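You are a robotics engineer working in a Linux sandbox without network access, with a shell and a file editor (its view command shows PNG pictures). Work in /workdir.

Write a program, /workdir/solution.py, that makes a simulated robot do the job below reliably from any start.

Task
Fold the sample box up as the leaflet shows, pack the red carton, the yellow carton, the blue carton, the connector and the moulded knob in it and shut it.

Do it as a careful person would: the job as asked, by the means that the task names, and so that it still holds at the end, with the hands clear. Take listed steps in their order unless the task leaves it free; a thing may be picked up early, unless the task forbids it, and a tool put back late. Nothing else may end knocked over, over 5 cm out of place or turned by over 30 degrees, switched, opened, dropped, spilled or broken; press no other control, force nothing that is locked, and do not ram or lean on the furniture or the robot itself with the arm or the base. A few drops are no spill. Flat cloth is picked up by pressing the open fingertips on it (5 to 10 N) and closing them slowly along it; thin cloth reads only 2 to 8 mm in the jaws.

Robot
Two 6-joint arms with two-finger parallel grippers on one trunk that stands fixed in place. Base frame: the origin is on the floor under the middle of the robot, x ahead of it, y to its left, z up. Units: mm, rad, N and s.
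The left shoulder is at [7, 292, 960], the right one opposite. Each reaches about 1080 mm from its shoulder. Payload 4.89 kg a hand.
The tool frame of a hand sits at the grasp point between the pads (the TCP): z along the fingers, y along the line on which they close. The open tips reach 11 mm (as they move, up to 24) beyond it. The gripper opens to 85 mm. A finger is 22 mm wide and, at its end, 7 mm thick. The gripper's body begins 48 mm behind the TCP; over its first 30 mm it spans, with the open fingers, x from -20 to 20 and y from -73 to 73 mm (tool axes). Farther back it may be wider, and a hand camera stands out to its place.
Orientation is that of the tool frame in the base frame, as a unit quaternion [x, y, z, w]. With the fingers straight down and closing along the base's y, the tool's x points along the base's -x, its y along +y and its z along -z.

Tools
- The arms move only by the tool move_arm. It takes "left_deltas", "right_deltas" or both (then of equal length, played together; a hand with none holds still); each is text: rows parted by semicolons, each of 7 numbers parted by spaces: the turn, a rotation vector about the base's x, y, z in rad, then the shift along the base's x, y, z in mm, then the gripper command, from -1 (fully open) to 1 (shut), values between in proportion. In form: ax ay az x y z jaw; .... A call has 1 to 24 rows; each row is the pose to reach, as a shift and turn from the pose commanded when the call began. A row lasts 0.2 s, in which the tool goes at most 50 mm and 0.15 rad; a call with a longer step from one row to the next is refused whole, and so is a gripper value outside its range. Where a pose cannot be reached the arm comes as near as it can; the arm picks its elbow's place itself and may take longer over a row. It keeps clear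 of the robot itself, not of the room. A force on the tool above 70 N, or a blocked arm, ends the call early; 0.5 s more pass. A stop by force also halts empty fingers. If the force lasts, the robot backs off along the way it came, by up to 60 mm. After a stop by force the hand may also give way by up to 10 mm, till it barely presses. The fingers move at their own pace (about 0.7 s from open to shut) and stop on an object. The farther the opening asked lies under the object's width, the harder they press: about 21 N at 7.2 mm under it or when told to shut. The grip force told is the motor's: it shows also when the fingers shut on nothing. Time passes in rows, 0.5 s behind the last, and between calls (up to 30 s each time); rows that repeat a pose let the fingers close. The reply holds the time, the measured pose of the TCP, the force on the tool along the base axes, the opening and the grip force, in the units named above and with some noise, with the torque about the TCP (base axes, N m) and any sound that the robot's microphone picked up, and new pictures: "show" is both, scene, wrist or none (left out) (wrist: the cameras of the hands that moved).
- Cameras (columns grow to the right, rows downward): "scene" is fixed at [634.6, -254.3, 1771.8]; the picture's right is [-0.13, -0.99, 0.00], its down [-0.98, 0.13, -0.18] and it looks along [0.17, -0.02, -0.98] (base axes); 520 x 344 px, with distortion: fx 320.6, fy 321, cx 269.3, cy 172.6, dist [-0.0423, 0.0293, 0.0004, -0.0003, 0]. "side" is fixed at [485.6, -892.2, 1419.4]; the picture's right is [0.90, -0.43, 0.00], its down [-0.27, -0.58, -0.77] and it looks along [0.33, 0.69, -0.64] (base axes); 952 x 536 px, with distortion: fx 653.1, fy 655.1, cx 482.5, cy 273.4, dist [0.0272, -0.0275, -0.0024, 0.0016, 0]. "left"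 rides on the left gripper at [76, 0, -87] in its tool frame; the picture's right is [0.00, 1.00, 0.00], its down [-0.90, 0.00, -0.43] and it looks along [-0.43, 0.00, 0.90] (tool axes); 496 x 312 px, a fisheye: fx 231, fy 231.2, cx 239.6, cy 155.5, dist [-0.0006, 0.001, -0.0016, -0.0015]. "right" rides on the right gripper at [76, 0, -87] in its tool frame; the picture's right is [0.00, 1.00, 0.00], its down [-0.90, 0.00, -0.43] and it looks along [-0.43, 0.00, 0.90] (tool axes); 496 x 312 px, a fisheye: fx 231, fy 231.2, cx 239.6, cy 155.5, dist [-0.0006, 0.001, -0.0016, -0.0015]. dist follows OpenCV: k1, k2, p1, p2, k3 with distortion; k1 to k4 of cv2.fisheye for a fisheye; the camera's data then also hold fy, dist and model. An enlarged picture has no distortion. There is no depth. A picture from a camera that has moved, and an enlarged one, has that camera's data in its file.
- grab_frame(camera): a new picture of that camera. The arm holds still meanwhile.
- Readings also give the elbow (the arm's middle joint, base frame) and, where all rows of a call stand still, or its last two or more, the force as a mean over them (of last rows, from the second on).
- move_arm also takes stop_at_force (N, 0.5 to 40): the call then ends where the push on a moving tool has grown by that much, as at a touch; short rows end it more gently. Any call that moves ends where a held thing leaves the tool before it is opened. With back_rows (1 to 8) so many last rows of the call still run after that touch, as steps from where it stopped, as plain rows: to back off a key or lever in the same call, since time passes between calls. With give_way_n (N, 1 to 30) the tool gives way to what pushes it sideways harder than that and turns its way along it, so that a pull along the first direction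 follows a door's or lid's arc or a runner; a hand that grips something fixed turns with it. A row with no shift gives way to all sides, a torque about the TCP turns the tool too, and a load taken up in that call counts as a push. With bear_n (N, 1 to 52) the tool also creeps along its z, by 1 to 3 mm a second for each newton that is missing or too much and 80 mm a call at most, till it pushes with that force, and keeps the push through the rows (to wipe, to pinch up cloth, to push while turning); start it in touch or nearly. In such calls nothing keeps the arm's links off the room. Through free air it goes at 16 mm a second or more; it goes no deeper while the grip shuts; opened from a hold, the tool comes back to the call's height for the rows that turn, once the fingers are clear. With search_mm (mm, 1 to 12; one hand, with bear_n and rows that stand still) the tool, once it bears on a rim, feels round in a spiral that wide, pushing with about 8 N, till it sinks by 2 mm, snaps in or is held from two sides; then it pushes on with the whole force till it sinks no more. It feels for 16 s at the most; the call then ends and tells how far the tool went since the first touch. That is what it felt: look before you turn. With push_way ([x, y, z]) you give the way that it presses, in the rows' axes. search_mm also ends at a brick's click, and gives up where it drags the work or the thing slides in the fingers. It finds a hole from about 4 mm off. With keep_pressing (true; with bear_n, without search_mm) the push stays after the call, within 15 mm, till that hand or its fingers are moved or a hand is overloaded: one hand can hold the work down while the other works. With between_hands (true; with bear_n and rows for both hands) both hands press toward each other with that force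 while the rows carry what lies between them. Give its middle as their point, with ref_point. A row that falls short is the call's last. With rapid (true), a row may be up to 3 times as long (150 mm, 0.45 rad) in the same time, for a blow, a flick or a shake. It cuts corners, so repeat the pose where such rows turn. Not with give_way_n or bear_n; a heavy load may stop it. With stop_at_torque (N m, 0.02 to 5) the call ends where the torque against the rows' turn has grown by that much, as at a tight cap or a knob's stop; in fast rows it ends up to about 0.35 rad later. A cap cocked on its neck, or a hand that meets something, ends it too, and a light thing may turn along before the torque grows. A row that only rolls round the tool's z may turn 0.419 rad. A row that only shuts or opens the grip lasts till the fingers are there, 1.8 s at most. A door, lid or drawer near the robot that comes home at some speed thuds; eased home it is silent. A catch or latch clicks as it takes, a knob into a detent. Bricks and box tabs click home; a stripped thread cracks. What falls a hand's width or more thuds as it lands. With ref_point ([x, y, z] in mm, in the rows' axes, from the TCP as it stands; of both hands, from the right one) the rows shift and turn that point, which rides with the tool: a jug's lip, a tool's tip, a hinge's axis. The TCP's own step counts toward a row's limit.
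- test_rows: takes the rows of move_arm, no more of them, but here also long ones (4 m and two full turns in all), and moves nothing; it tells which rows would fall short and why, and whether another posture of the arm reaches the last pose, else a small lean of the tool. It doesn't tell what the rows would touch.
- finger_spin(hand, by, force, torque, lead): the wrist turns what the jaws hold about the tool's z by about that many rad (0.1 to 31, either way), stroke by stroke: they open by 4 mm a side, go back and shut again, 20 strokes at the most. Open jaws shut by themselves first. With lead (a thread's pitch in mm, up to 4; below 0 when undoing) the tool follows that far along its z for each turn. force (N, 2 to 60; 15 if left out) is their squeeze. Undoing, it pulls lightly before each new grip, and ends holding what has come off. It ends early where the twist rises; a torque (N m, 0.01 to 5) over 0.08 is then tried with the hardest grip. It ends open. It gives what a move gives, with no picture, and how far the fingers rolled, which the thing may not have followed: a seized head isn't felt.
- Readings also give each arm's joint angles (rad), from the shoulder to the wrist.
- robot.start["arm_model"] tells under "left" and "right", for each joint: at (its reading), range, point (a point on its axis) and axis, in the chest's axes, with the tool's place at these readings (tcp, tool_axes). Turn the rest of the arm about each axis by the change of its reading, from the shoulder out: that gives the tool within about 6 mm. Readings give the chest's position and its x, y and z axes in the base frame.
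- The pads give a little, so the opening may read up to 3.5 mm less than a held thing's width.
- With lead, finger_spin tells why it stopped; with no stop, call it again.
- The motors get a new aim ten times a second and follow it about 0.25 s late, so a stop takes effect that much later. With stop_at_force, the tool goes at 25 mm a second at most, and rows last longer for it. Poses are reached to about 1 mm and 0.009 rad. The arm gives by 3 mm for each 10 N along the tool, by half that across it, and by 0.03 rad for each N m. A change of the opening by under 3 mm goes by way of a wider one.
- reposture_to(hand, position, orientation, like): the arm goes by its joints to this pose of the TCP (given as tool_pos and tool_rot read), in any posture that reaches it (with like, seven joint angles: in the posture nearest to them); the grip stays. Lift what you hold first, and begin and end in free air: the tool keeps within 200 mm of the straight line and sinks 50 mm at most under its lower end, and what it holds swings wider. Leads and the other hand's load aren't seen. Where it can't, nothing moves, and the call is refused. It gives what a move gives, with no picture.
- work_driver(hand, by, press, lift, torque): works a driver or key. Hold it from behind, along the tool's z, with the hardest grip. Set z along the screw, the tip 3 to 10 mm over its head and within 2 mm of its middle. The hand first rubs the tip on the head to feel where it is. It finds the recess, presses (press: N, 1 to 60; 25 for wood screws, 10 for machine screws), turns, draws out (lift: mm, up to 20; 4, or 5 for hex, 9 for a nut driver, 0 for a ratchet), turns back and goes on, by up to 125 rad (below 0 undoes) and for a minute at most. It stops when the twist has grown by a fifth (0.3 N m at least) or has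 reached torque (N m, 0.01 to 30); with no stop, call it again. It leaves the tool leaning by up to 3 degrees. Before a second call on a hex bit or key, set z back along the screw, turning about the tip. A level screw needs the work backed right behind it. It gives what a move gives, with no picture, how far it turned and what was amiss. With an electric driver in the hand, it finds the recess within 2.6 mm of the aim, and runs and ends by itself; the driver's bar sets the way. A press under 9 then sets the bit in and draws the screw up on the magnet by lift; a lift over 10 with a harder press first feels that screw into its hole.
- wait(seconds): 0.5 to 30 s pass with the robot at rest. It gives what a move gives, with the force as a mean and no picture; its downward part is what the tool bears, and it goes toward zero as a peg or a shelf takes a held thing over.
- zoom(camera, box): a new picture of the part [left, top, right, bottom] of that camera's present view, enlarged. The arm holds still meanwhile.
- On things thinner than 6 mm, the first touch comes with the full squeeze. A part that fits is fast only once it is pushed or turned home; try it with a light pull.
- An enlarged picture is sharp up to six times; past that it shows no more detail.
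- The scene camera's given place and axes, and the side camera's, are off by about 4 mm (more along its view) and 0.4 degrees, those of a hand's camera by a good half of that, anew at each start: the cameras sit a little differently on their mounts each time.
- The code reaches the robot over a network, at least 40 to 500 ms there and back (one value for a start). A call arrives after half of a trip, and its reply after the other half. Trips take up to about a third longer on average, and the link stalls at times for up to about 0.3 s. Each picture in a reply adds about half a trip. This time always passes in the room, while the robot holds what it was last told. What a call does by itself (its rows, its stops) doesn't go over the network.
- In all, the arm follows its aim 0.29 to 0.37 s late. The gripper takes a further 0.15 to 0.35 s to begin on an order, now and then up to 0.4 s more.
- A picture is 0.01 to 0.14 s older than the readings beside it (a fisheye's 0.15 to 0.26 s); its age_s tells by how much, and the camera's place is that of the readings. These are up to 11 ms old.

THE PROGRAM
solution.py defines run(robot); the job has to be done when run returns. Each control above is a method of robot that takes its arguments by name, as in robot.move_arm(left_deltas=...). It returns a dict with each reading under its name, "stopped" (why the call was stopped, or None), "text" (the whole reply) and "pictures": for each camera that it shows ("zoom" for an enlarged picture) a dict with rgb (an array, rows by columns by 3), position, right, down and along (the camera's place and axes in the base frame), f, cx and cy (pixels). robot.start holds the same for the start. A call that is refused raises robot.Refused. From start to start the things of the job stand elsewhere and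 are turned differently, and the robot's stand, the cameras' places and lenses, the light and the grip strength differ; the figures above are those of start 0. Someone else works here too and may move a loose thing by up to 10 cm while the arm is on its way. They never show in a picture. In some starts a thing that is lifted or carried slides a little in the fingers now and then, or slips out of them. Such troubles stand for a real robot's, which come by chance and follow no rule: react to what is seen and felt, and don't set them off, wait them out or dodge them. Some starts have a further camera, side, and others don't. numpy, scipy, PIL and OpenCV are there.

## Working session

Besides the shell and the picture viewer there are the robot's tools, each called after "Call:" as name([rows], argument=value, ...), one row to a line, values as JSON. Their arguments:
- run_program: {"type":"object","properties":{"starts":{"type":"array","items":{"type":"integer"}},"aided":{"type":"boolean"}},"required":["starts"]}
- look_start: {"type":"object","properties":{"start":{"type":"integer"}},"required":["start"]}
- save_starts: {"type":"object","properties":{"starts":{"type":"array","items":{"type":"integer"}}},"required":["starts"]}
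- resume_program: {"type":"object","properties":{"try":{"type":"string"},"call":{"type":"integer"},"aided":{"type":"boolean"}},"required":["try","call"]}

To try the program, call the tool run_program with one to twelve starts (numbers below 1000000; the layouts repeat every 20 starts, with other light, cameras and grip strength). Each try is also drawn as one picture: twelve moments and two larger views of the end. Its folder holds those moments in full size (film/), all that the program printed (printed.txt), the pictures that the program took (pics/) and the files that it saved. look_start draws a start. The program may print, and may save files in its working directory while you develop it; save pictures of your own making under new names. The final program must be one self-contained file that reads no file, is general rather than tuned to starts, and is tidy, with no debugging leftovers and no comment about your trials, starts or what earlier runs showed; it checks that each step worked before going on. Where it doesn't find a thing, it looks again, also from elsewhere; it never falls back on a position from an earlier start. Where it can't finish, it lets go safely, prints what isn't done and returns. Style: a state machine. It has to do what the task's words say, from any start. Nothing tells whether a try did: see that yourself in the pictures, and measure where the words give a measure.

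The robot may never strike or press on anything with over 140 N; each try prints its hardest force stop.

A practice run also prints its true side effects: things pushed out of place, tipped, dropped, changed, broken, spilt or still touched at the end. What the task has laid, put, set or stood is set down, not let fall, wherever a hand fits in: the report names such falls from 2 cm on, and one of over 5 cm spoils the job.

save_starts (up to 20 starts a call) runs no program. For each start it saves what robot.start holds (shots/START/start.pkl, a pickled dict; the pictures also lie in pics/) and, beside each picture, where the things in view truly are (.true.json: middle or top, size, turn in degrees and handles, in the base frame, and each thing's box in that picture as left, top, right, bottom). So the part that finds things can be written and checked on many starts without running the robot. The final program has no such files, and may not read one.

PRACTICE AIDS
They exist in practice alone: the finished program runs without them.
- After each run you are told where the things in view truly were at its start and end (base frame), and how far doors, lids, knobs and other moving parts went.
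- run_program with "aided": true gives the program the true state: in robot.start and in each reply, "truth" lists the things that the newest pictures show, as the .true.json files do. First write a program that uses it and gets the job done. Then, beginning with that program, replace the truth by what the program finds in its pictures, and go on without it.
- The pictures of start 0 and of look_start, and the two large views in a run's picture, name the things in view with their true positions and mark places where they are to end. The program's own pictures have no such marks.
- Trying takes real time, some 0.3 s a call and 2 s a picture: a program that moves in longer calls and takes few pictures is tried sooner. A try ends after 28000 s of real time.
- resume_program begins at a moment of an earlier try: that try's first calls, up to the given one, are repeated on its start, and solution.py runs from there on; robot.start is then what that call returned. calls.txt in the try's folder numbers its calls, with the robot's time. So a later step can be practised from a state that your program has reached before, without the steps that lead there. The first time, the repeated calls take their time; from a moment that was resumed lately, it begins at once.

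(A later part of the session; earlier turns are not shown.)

Call:
run_program(starts=[3,5,11,1,4,2], aided=true)

```text
start 3: the program ran to its end; ended at 861 s after 271 calls; force stops 0; side effects: none; picture: runs/051_start3/film.png
truly, at the start (base frame, mm): sample box middle [717.0, -214.0, 741.0], turned -106.0 degrees; red carton middle [642.0, -416.0, 748.0], turned -159.0 degrees; sample box inside top [719.0, -215.0, 743.0], turned -106.0 degrees; yellow carton middle [781.0, -428.0, 748.0], turned 6.0 degrees; blue carton middle [956.0, -425.0, 748.0], turned -113.0 degrees; connector middle [716.0, 45.0, 748.0], turned -91.0 degrees; moulded knob middle [855.0, 23.0, 748.0], turned -172.0 degrees; sample box right front ear middle [605.0, -294.0, 741.0], turned to -0.0 degrees (shut 90.0, open 0.0); sample box right side middle [689.0, -318.0, 741.0], turned to 0.0 degrees (shut 90.0, open 0.0); sample box inner wall middle [590.0, -179.0, 741.0], turned to -0.0 degrees (shut 90.0, open 0.0); sample box wall top middle [613.0, -185.0, 741.0], turned to -0.0 degrees (shut 90.0, open 0.0); sample box left front ear middle [663.0, -88.0, 741.0], turned to -0.0 degrees (shut 90.0, open 0.0); sample box front wall middle [636.0, -191.0, 741.0], turned to -0.0 degrees (shut 90.0, open 0.0); sample box right back ear middle [770.0, -340.0, 741.0], turned to 0.0 degrees (shut 90.0, open 0.0); sample box left side middle [746.0, -111.0, 741.0], turned to 0.0 degrees (shut 90.0, open 0.0); black thumb nut middle [812.0, 314.0, 754.0], turned -180.0 degrees
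truly, at the end (base frame, mm): sample box middle [780.0, -189.0, 741.0], turned 88.0 degrees; red carton middle [763.0, -140.0, 751.0], turned -91.0 degrees; sample box inside top [778.0, -189.0, 743.0], turned 88.0 degrees; yellow carton middle [760.0, -188.0, 751.0], turned 89.0 degrees; blue carton middle [759.0, -235.0, 751.0], turned -91.0 degrees; connector middle [805.0, -160.0, 751.0], turned -91.0 degrees; moulded knob middle [805.0, -228.0, 751.0], turned 157.0 degrees; sample box right lid wing middle [777.0, -106.0, 764.0], turned to 88.3 degrees (shut 90.0, open 0.0); sample box left lid wing middle [772.0, -271.0, 764.0], turned to 88.8 degrees (shut 90.0, open 0.0); sample box right back ear middle [721.0, -124.0, 762.0], turned to 89.3 degrees (shut 90.0, open 0.0); sample box right side middle [783.0, -102.0, 762.0], turned to 89.7 degrees (shut 90.0, open 0.0); sample box left side middle [777.0, -275.0, 762.0], turned to 89.7 degrees (shut 90.0, open 0.0); sample box left back ear middle [717.0, -250.0, 762.0], turned to 89.3 degrees (shut 90.0, open 0.0); sample box lid middle [773.0, -189.0, 779.0], turned to 96.0 degrees (shut 90.0, open 0.0); sample box back wall middle [715.0, -187.0, 762.0], turned to 87.1 degrees (shut 90.0, open 0.0); sample box left front ear middle [839.0, -251.0, 762.0], turned to 89.5 degrees (shut 90.0, open 0.0)
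truly, parts that move: sample box right front ear turns from 90 (shut) to 0 (open) degrees: -0 at the start, -9.4 to 139.6 on the way, 89.5 at the end; sample box right side turns from 90 (shut) to 0 (open) degrees: 0 at the start, -0.1 to 138.8 on the way, 89.7 at the end; sample box inner wall turns from 90 (shut) to 0 (open) degrees: -0 at the start, -0 to 109.6 on the way, 90.2 at the end; sample box wall top turns from 90 (shut) to 0 (open) degrees: -0 at the start, -0 to 90.5 on the way, 90.5 at the end; sample box left front ear turns from 90 (shut) to 0 (open) degrees: -0 at the start, -8.1 to 140.7 on the way, 89.5 at the end; sample box front wall turns from 90 (shut) to 0 (open) degrees: -0 at the start, -0.1 to 91 on the way, 89.3 at the end; sample box right back ear turns from 90 (shut) to 0 (open) degrees: 0 at the start, -9.3 to 144.1 on the way, 89.3 at the end; sample box left side turns from 90 (shut) to 0 (open) degrees: 0 at the start, -0.2 to 138.1 on the way, 89.7 at the end
Trouble in raising the sides: the box seems to have moved
Trouble in turning the ears in: the box seems to have moved
Trouble in locking the front wall: the box seems to have moved
Trouble in turning the tray round: the box seems to have moved
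Trouble in raising the back wall: the box seems to have moved
Trouble in shutting the lid: the box seems to have moved
The box is folded, packed and shut.

start 5: the program ran to its end; ended at 802 s after 296 calls; force stops 0; side effects: none; picture: runs/051_start5/film.png
truly, at the start (base frame, mm): sample box middle [744.0, -167.0, 741.0], turned -65.0 degrees; red carton middle [838.0, -485.0, 748.0], turned 11.0 degrees; sample box inside top [746.0, -166.0, 743.0], turned -65.0 degrees; yellow carton middle [968.0, -483.0, 748.0], turned -162.0 degrees; blue carton middle [689.0, -434.0, 748.0], turned -20.0 degrees; connector middle [722.0, 81.0, 748.0], turned 4.0 degrees; moulded knob middle [682.0, 30.0, 748.0], turned -99.0 degrees; sample box right front ear middle [710.0, -300.0, 741.0], turned to -0.0 degrees (shut 90.0, open 0.0); sample box inner wall middle [624.0, -222.0, 741.0], turned to 0.0 degrees (shut 90.0, open 0.0); sample box wall top middle [646.0, -212.0, 741.0], turned to -0.0 degrees (shut 90.0, open 0.0); sample box front wall middle [667.0, -202.0, 741.0], turned to -0.0 degrees (shut 90.0, open 0.0); sample box left front ear middle [621.0, -106.0, 741.0], turned to -0.0 degrees (shut 90.0, open 0.0); sample box left side middle [700.0, -69.0, 741.0], turned to 0.0 degrees (shut 90.0, open 0.0); sample box right side middle [789.0, -264.0, 741.0], turned to 0.0 degrees (shut 90.0, open 0.0); sample box left back ear middle [776.0, -35.0, 741.0], turned to 0.0 degrees (shut 90.0, open 0.0); sample box left lid wing middle [855.0, -9.0, 741.0], turned to 0.0 degrees (shut 90.0, open 0.0)
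truly, at the end (base frame, mm): sample box middle [777.0, -197.0, 741.0], turned 89.0 degrees; red carton middle [753.0, -146.0, 751.0], turned 89.0 degrees; sample box inside top [775.0, -197.0, 743.0], turned 89.0 degrees; yellow carton middle [755.0, -195.0, 751.0], turned -91.0 degrees; blue carton middle [754.0, -245.0, 751.0], turned 89.0 degrees; connector middle [804.0, -166.0, 751.0], turned 90.0 degrees; moulded knob middle [805.0, -235.0, 751.0], turned -130.0 degrees; sample box left lid wing middle [721.0, -279.0, 828.0], turned to 88.6 degrees (shut 90.0, open 0.0); sample box lid flap middle [739.0, -196.0, 879.0], turned to 96.7 degrees (shut 90.0, open 0.0); sample box left side middle [776.0, -283.0, 762.0], turned to 91.0 degrees (shut 90.0, open 0.0); sample box right lid wing middle [722.0, -114.0, 828.0], turned to 89.3 degrees (shut 90.0, open 0.0); sample box left front ear middle [837.0, -258.0, 762.0], turned to 89.5 degrees (shut 90.0, open 0.0); sample box lid middle [706.0, -196.0, 830.0], turned to 55.8 degrees (shut 90.0, open 0.0); sample box left back ear middle [715.0, -259.0, 761.0], turned to 87.5 degrees (shut 90.0, open 0.0); sample box wall top middle [838.0, -197.0, 783.0], turned to 74.3 degrees (shut 90.0, open 0.0); sample box inner wall middle [834.0, -197.0, 764.0], turned to 104.3 degrees (shut 90.0, open 0.0)
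truly, parts that move: sample box right front ear turns from 90 (shut) to 0 (open) degrees: -0 at the start, -6.1 to 141.6 on the way, 89.5 at the end; sample box inner wall turns from 90 (shut) to 0 (open) degrees: 0 at the start, 0 to 122.4 on the way, 104.3 at the end; sample box wall top turns from 90 (shut) to 0 (open) degrees: -0 at the start, -0 to 91.1 on the way, 74.3 at the end; sample box front wall turns from 90 (shut) to 0 (open) degrees: -0 at the start, -0.2 to 91 on the way, 89.6 at the end; sample box left front ear turns from 90 (shut) to 0 (open) degrees: -0 at the start, -6.4 to 139.6 on the way, 89.5 at the end; sample box left side turns from 90 (shut) to 0 (open) degrees: 0 at the start, 0 to 137.3 on the way, 91 at the end; sample box right side turns from 90 (shut) to 0 (open) degrees: 0 at the start, 0 to 137.5 on the way, 91.5 at the end; sample box left back ear turns from 90 (shut) to 0 (open) degrees: 0 at the start, -6.3 to 143.2 on the way, 87.5 at the end
Trouble in raising the sides: the box seems to have moved
Trouble in turning the ears in: the box seems to have moved
Trouble in locking the front wall: the box seems to have moved
Trouble in turning the tray round: the box seems to have moved
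Trouble in raising the back wall: the box seems to have moved
Trouble in shutting the lid: the box seems to have moved
Not done: shutting the lid, pressing the front wall down.

start 11: the program ran to its end; ended at 797 s after 284 calls; force stops 1, the hardest at 70 N; side effects: none; picture: runs/051_start11/film.png
truly, at the start (base frame, mm): sample box middle [746.0, -198.0, 741.0], turned -105.0 degrees; red carton middle [849.0, -392.0, 748.0], turned -39.0 degrees; sample box inside top [748.0, -199.0, 743.0], turned -105.0 degrees; yellow carton middle [919.0, -407.0, 748.0], turned -94.0 degrees; blue carton middle [687.0, -493.0, 748.0], turned -179.0 degrees; connector middle [754.0, 22.0, 748.0], turned 46.0 degrees; moulded knob middle [666.0, 25.0, 748.0], turned 123.0 degrees; sample box left front ear middle [690.0, -73.0, 741.0], turned to -0.0 degrees (shut 90.0, open 0.0); black thumb nut middle [812.0, 314.0, 754.0], turned 180.0 degrees; spacer sleeve middle [863.0, 264.0, 756.0], turned -90.0 degrees; sample box left side middle [773.0, -95.0, 741.0], turned to 0.0 degrees (shut 90.0, open 0.0); spacer sleeve middle [863.0, 318.0, 756.0], turned -90.0 degrees; sample box right front ear middle [636.0, -280.0, 741.0], turned to -0.0 degrees (shut 90.0, open 0.0); black thumb nut middle [812.0, 375.0, 754.0], turned 180.0 degrees; sample box inner wall middle [619.0, -165.0, 741.0], turned to 0.0 degrees (shut 90.0, open 0.0); short brush strip middle [920.0, 290.0, 779.0], turned -90.0 degrees
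truly, at the end (base frame, mm): sample box middle [697.0, -199.0, 741.0], turned 100.0 degrees; red carton middle [709.0, -142.0, 751.0], turned 100.0 degrees; sample box inside top [696.0, -199.0, 743.0], turned 100.0 degrees; yellow carton middle [723.0, -191.0, 751.0], turned -76.0 degrees; blue carton middle [719.0, -249.0, 751.0], turned -61.0 degrees; connector middle [741.0, -164.0, 751.0], turned 110.0 degrees; moulded knob middle [744.0, -230.0, 751.0], turned 120.0 degrees; sample box inner wall middle [779.0, -184.0, 779.0], turned to 69.8 degrees (shut 90.0, open 0.0); sample box wall top middle [796.0, -181.0, 765.0], turned to 49.7 degrees (shut 90.0, open 0.0); sample box right front ear middle [750.0, -122.0, 767.0], turned to 79.4 degrees (shut 90.0, open 0.0); sample box front wall middle [778.0, -184.0, 752.0], turned to 29.8 degrees (shut 90.0, open 0.0); sample box left front ear middle [773.0, -253.0, 767.0], turned to 80.7 degrees (shut 90.0, open 0.0); sample box lid flap middle [628.0, -211.0, 899.0], turned to 46.3 degrees (shut 90.0, open 0.0); sample box right side middle [681.0, -110.0, 762.0], turned to 78.2 degrees (shut 90.0, open 0.0); sample box right lid wing middle [611.0, -132.0, 832.0], turned to 93.7 degrees (shut 90.0, open 0.0); sample box lid middle [611.0, -214.0, 830.0], turned to 48.1 degrees (shut 90.0, open 0.0)
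truly, parts that move: sample box left front ear turns from 90 (shut) to 0 (open) degrees: -0 at the start, -3.5 to 142.1 on the way, 80.7 at the end; sample box left side turns from 90 (shut) to 0 (open) degrees: 0 at the start, -0.2 to 136 on the way, 77.3 at the end; sample box right front ear turns from 90 (shut) to 0 (open) degrees: -0 at the start, -8.2 to 137.2 on the way, 79.4 at the end; sample box inner wall turns from 90 (shut) to 0 (open) degrees: 0 at the start, 0 to 122.5 on the way, 69.8 at the end; sample box right side turns from 90 (shut) to 0 (open) degrees: 0 at the start, 0 to 138.2 on the way, 78.2 at the end; sample box front wall turns from 90 (shut) to 0 (open) degrees: -0 at the start, -1.8 to 91.6 on the way, 29.8 at the end; sample box back wall turns from 90 (shut) to 0 (open) degrees: -0 at the start, -0.2 to 90.6 on the way, 46.6 at the end; sample box wall top turns from 90 (shut) to 0 (open) degrees: -0 at the start, -0 to 89.8 on the way, 49.7 at the end
Trouble in raising the sides: the box seems to have moved
Trouble in turning the ears in: the box seems to have moved
Trouble in locking the front wall: the box seems to have moved
Trouble in turning the tray round: the box seems to have moved
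Trouble in raising the back wall: the box seems to have moved
Trouble in raising the back wall: stopped in row 14 (right hand): the force on the tool passed its limit at 70 N (the readings are from after the stop); the commanded pose is now the measured one
Trouble in shutting the lid: the box seems to have moved
Trouble in shutting the lid: the wall is not in the jaws
Trouble in shutting the lid: the box seems to have moved
Trouble in shutting the lid: the front wall is not in the jaws
Trouble in shutting the lid: the wall is not in the jaws
Not done: shutting the lid, pressing the front wall down.

start 1: the program ran to its end; ended at 867 s after 324 calls; force stops 0; side effects: none; picture: runs/051_start1/film.png
truly, at the start (base frame, mm): sample box middle [752.0, -161.0, 741.0], turned -74.0 degrees; red carton middle [791.0, -349.0, 748.0], turned -130.0 degrees; sample box inside top [754.0, -161.0, 743.0], turned -74.0 degrees; yellow carton middle [705.0, -369.0, 748.0], turned -92.0 degrees; blue carton middle [871.0, -476.0, 748.0], turned -33.0 degrees; connector middle [639.0, 0.0, 748.0], turned -76.0 degrees; moulded knob middle [836.0, 57.0, 748.0], turned 107.0 degrees; sample box right front ear middle [699.0, -288.0, 741.0], turned to -0.0 degrees (shut 90.0, open 0.0); sample box right side middle [782.0, -264.0, 741.0], turned to 0.0 degrees (shut 90.0, open 0.0); sample box left front ear middle [639.0, -82.0, 741.0], turned to -0.0 degrees (shut 90.0, open 0.0); sample box inner wall middle [625.0, -198.0, 741.0], turned to 0.0 degrees (shut 90.0, open 0.0); sample box wall top middle [648.0, -191.0, 741.0], turned to -0.0 degrees (shut 90.0, open 0.0); sample box front wall middle [671.0, -185.0, 741.0], turned to -0.0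 degrees (shut 90.0, open 0.0); sample box left side middle [722.0, -58.0, 741.0], turned to 0.0 degrees (shut 90.0, open 0.0); sample box right back ear middle [863.0, -240.0, 741.0], turned to 0.0 degrees (shut 90.0, open 0.0); sample box left back ear middle [803.0, -35.0, 741.0], turned to 0.0 degrees (shut 90.0, open 0.0)
truly, at the end (base frame, mm): sample box middle [776.0, -189.0, 741.0], turned 89.0 degrees; red carton middle [751.0, -139.0, 751.0], turned -91.0 degrees; sample box inside top [774.0, -189.0, 743.0], turned 89.0 degrees; yellow carton middle [750.0, -187.0, 751.0], turned -92.0 degrees; blue carton middle [747.0, -235.0, 751.0], turned 87.0 degrees; connector middle [800.0, -163.0, 751.0], turned -90.0 degrees; moulded knob middle [795.0, -228.0, 751.0], turned 79.0 degrees; sample box left lid wing middle [718.0, -271.0, 829.0], turned to 89.1 degrees (shut 90.0, open 0.0); sample box lid flap middle [736.0, -189.0, 881.0], turned to 95.0 degrees (shut 90.0, open 0.0); sample box right lid wing middle [721.0, -106.0, 829.0], turned to 89.2 degrees (shut 90.0, open 0.0); sample box left side middle [774.0, -276.0, 762.0], turned to 89.9 degrees (shut 90.0, open 0.0); sample box left front ear middle [836.0, -251.0, 762.0], turned to 89.5 degrees (shut 90.0, open 0.0); sample box lid middle [704.0, -188.0, 830.0], turned to 54.8 degrees (shut 90.0, open 0.0); sample box left back ear middle [713.0, -252.0, 762.0], turned to 86.6 degrees (shut 90.0, open 0.0); sample box wall top middle [837.0, -191.0, 784.0], turned to 73.7 degrees (shut 90.0, open 0.0); sample box right back ear middle [715.0, -125.0, 762.0], turned to 86.7 degrees (shut 90.0, open 0.0)
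truly, parts that move: sample box right front ear turns from 90 (shut) to 0 (open) degrees: -0 at the start, -9 to 138.2 on the way, 89.5 at the end; sample box right side turns from 90 (shut) to 0 (open) degrees: 0 at the start, 0 to 138.7 on the way, 89.9 at the end; sample box left front ear turns from 90 (shut) to 0 (open) degrees: -0 at the start, -5.8 to 141.8 on the way, 89.5 at the end; sample box inner wall turns from 90 (shut) to 0 (open) degrees: 0 at the start, 0 to 122.4 on the way, 104.9 at the end; sample box wall top turns from 90 (shut) to 0 (open) degrees: -0 at the start, -0 to 89.4 on the way, 73.7 at the end; sample box front wall turns from 90 (shut) to 0 (open) degrees: -0 at the start, -0.1 to 91.8 on the way, 89.6 at the end; sample box left side turns from 90 (shut) to 0 (open) degrees: 0 at the start, -0.1 to 137.1 on the way, 89.9 at the end; sample box right back ear turns from 90 (shut) to 0 (open) degrees: 0 at the start, -9.2 to 142.2 on the way, 86.7 at the end
Trouble in raising the sides: injected
Trouble in turning the ears in: injected
Trouble in locking the front wall: injected
Trouble in raising the flaps of the lid: injected
Trouble in raising the back wall: injected
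Not done: shutting the lid, pressing the front wall down.

start 4: the program ran to its end; ended at 868 s after 307 calls; force stops 1, the hardest at 70 N; side effects: none; picture: runs/051_start4/film.png
truly, at the start (base frame, mm): sample box middle [773.0, -259.0, 741.0], turned -107.0 degrees; red carton middle [696.0, -574.0, 748.0], turned -166.0 degrees; sample box inside top [774.0, -260.0, 743.0], turned -107.0 degrees; yellow carton middle [949.0, -558.0, 748.0], turned 15.0 degrees; blue carton middle [838.0, -489.0, 748.0], turned 67.0 degrees; connector middle [886.0, -7.0, 748.0], turned -174.0 degrees; moulded knob middle [679.0, -46.0, 748.0], turned 88.0 degrees; sample box left front ear middle [722.0, -131.0, 741.0], turned to -0.0 degrees (shut 90.0, open 0.0); black thumb nut middle [812.0, 214.0, 754.0], turned -180.0 degrees; spacer sleeve middle [863.0, 164.0, 756.0], turned -90.0 degrees; sample box left side middle [805.0, -157.0, 741.0], turned to 0.0 degrees (shut 90.0, open 0.0); sample box inner wall middle [647.0, -219.0, 741.0], turned to 0.0 degrees (shut 90.0, open 0.0); spacer sleeve middle [863.0, 218.0, 756.0], turned -90.0 degrees; sample box wall top middle [669.0, -226.0, 741.0], turned to -0.0 degrees (shut 90.0, open 0.0); sample box right front ear middle [658.0, -335.0, 741.0], turned to -0.0 degrees (shut 90.0, open 0.0); black thumb nut middle [812.0, 276.0, 754.0], turned -180.0 degrees
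truly, at the end (base frame, mm): sample box middle [760.0, -174.0, 741.0], turned 90.0 degrees; red carton middle [739.0, -124.0, 751.0], turned -91.0 degrees; sample box inside top [758.0, -174.0, 743.0], turned 90.0 degrees; yellow carton middle [741.0, -174.0, 751.0], turned 94.0 degrees; blue carton middle [743.0, -223.0, 751.0], turned 90.0 degrees; connector middle [786.0, -146.0, 751.0], turned -89.0 degrees; moulded knob middle [786.0, -214.0, 751.0], turned 63.0 degrees; sample box right lid wing middle [755.0, -91.0, 765.0], turned to 87.3 degrees (shut 90.0, open 0.0); sample box left lid wing middle [755.0, -256.0, 765.0], turned to 88.1 degrees (shut 90.0, open 0.0); sample box left side middle [760.0, -260.0, 762.0], turned to 89.5 degrees (shut 90.0, open 0.0); sample box right side middle [761.0, -87.0, 762.0], turned to 89.5 degrees (shut 90.0, open 0.0); sample box right back ear middle [699.0, -110.0, 762.0], turned to 89.3 degrees (shut 90.0, open 0.0); sample box left back ear middle [699.0, -237.0, 762.0], turned to 89.3 degrees (shut 90.0, open 0.0); sample box lid middle [753.0, -174.0, 780.0], turned to 95.2 degrees (shut 90.0, open 0.0); sample box left front ear middle [821.0, -235.0, 762.0], turned to 89.5 degrees (shut 90.0, open 0.0); sample box back wall middle [695.0, -173.0, 762.0], turned to 87.0 degrees (shut 90.0, open 0.0)
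truly, parts that move: sample box left front ear turns from 90 (shut) to 0 (open) degrees: -0 at the start, -7.9 to 136 on the way, 89.5 at the end; sample box left side turns from 90 (shut) to 0 (open) degrees: 0 at the start, -0.2 to 138.1 on the way, 89.5 at the end; sample box inner wall turns from 90 (shut) to 0 (open) degrees: 0 at the start, 0 to 109.7 on the way, 89.2 at the end; sample box wall top turns from 90 (shut) to 0 (open) degrees: -0 at the start, -0 to 91.4 on the way, 91.4 at the end; sample box right front ear turns from 90 (shut) to 0 (open) degrees: -0 at the start, -10.4 to 137.8 on the way, 89.5 at the end; sample box right side turns from 90 (shut) to 0 (open) degrees: 0 at the start, 0 to 139.3 on the way, 89.5 at the end; sample box front wall turns from 90 (shut) to 0 (open) degrees: -0 at the start, -0.1 to 91.6 on the way, 89.3 at the end; sample box back wall turns from 90 (shut) to 0 (open) degrees: -0 at the start, -0.2 to 90.6 on the way, 87 at the end
Trouble in raising the sides: injected
Trouble in turning the ears in: injected
Trouble in locking the front wall: injected
Trouble in raising the flaps of the lid: injected
Trouble in raising the back wall: stopped in row 9 (right hand): the force on the tool passed its limit at 70 N (the readings are from after the stop); the commanded pose is now the measured one
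The box is folded, packed and shut.

start 2: the program ran to its end; ended at 1026 s after 342 calls; force stops 2, the hardest at 78 N; side effects: none; picture: runs/051_start2/film.png
truly, at the start (base frame, mm): sample box middle [653.0, 363.0, 741.0], turned -25.0 degrees; red carton middle [876.0, 150.0, 748.0], turned -112.0 degrees; sample box inside top [654.0, 365.0, 743.0], turned -25.0 degrees; yellow carton middle [916.0, 305.0, 748.0], turned -161.0 degrees; blue carton middle [835.0, 339.0, 748.0], turned 31.0 degrees; connector middle [505.0, 520.0, 748.0], turned -82.0 degrees; moulded knob middle [565.0, 613.0, 748.0], turned 91.0 degrees; sample box inner wall middle [598.0, 243.0, 741.0], turned to -0.0 degrees (shut 90.0, open 0.0); sample box left side middle [556.0, 409.0, 741.0], turned to 0.0 degrees (shut 90.0, open 0.0); sample box wall top middle [608.0, 265.0, 741.0], turned to -0.0 degrees (shut 90.0, open 0.0); sample box left front ear middle [520.0, 330.0, 741.0], turned to -0.0 degrees (shut 90.0, open 0.0); sample box left back ear middle [592.0, 485.0, 741.0], turned to 0.0 degrees (shut 90.0, open 0.0); sample box front wall middle [618.0, 286.0, 741.0], turned to -0.0 degrees (shut 90.0, open 0.0); sample box left lid wing middle [636.0, 556.0, 741.0], turned to 0.0 degrees (shut 90.0, open 0.0); black thumb nut middle [352.0, 796.0, 754.0], turned -135.0 degrees; sample box right front ear middle [714.0, 240.0, 741.0], turned to -0.0 degrees (shut 90.0, open 0.0)
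truly, at the end (base frame, mm): sample box middle [644.0, 327.0, 741.0], turned 101.0 degrees; red carton middle [635.0, 275.0, 751.0], turned 101.0 degrees; sample box inside top [643.0, 326.0, 743.0], turned 101.0 degrees; yellow carton middle [625.0, 321.0, 751.0], turned 101.0 degrees; blue carton middle [615.0, 371.0, 751.0], turned -79.0 degrees; connector middle [679.0, 306.0, 751.0], turned 102.0 degrees; moulded knob middle [662.0, 371.0, 751.0], turned 71.0 degrees; sample box left lid wing middle [655.0, 244.0, 766.0], turned to 87.7 degrees (shut 90.0, open 0.0); sample box left side middle [661.0, 241.0, 762.0], turned to 89.7 degrees (shut 90.0, open 0.0); sample box right back ear middle [573.0, 377.0, 762.0], turned to 89.3 degrees (shut 90.0, open 0.0); sample box left front ear middle [716.0, 278.0, 762.0], turned to 89.5 degrees (shut 90.0, open 0.0); sample box back wall middle [580.0, 314.0, 762.0], turned to 87.0 degrees (shut 90.0, open 0.0); sample box lid middle [637.0, 325.0, 781.0], turned to 94.6 degrees (shut 90.0, open 0.0); sample box right lid wing middle [624.0, 407.0, 766.0], turned to 88.6 degrees (shut 90.0, open 0.0); sample box wall top middle [704.0, 338.0, 783.0], turned to 89.8 degrees (shut 90.0, open 0.0); sample box right side middle [628.0, 412.0, 762.0], turned to 89.7 degrees (shut 90.0, open 0.0)
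truly, parts that move: sample box inner wall turns from 90 (shut) to 0 (open) degrees: -0 at the start, -0 to 123.6 on the way, 90.8 at the end; sample box left side turns from 90 (shut) to 0 (open) degrees: 0 at the start, -0.1 to 138.2 on the way, 89.7 at the end; sample box wall top turns from 90 (shut) to 0 (open) degrees: -0 at the start, -0 to 89.8 on the way, 89.8 at the end; sample box left front ear turns from 90 (shut) to 0 (open) degrees: -0 at the start, -8 to 139.8 on the way, 89.5 at the end; sample box left back ear turns from 90 (shut) to 0 (open) degrees: 0 at the start, -8 to 145.1 on the way, 89.3 at the end; sample box front wall turns from 90 (shut) to 0 (open) degrees: -0 at the start, -0.1 to 91.4 on the way, 89.3 at the end; sample box left lid wing turns from 90 (shut) to 0 (open) degrees: 0 at the start, 0 to 151.6 on the way, 87.7 at the end; sample box right front ear turns from 90 (shut) to 0 (open) degrees: -0 at the start, -6.6 to 141.1 on the way, 89.5 at the end
Trouble in raising the sides: injected
Trouble in turning the ears in: injected
Trouble in locking the front wall: injected
Trouble in raising the flaps of the lid: injected
Trouble in raising the flaps of the lid: stopped in row 4 (left hand): the force on the tool passed its limit at 78 N (the readings are from after the stop); the commanded pose is now the measured one
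Trouble in raising the flaps of the lid: stopped in row 3 (left hand): the force on the tool passed its limit at 70 N (the readings are from after the stop); the commanded pose is now the measured one
Trouble in raising the back wall: injected
Trouble in shutting the lid: the box seems to have moved
The box is folded, packed and shut.
```

```bash
cd /workdir && wc -l src/*.py && ls runs | tail -30
```

```text
  714 src/job.py
  114 src/model.py
  277 src/motion.py
  115 src/paths.py
  355 src/vision.py
 1575 total
044_start205
044_start206
044_start207
044_start209
044_start210
044_start217
044_start222
045_start222
046_start222
047_start208
047_start211
047_start212
047_start213
047_start214
047_start215
047_start216
047_start218
047_start219
047_start220
047_start242
047_start262
048_start212
049_start213
050_start213
051_start1
051_start11
051_start2
051_start3
051_start4
051_start5
```

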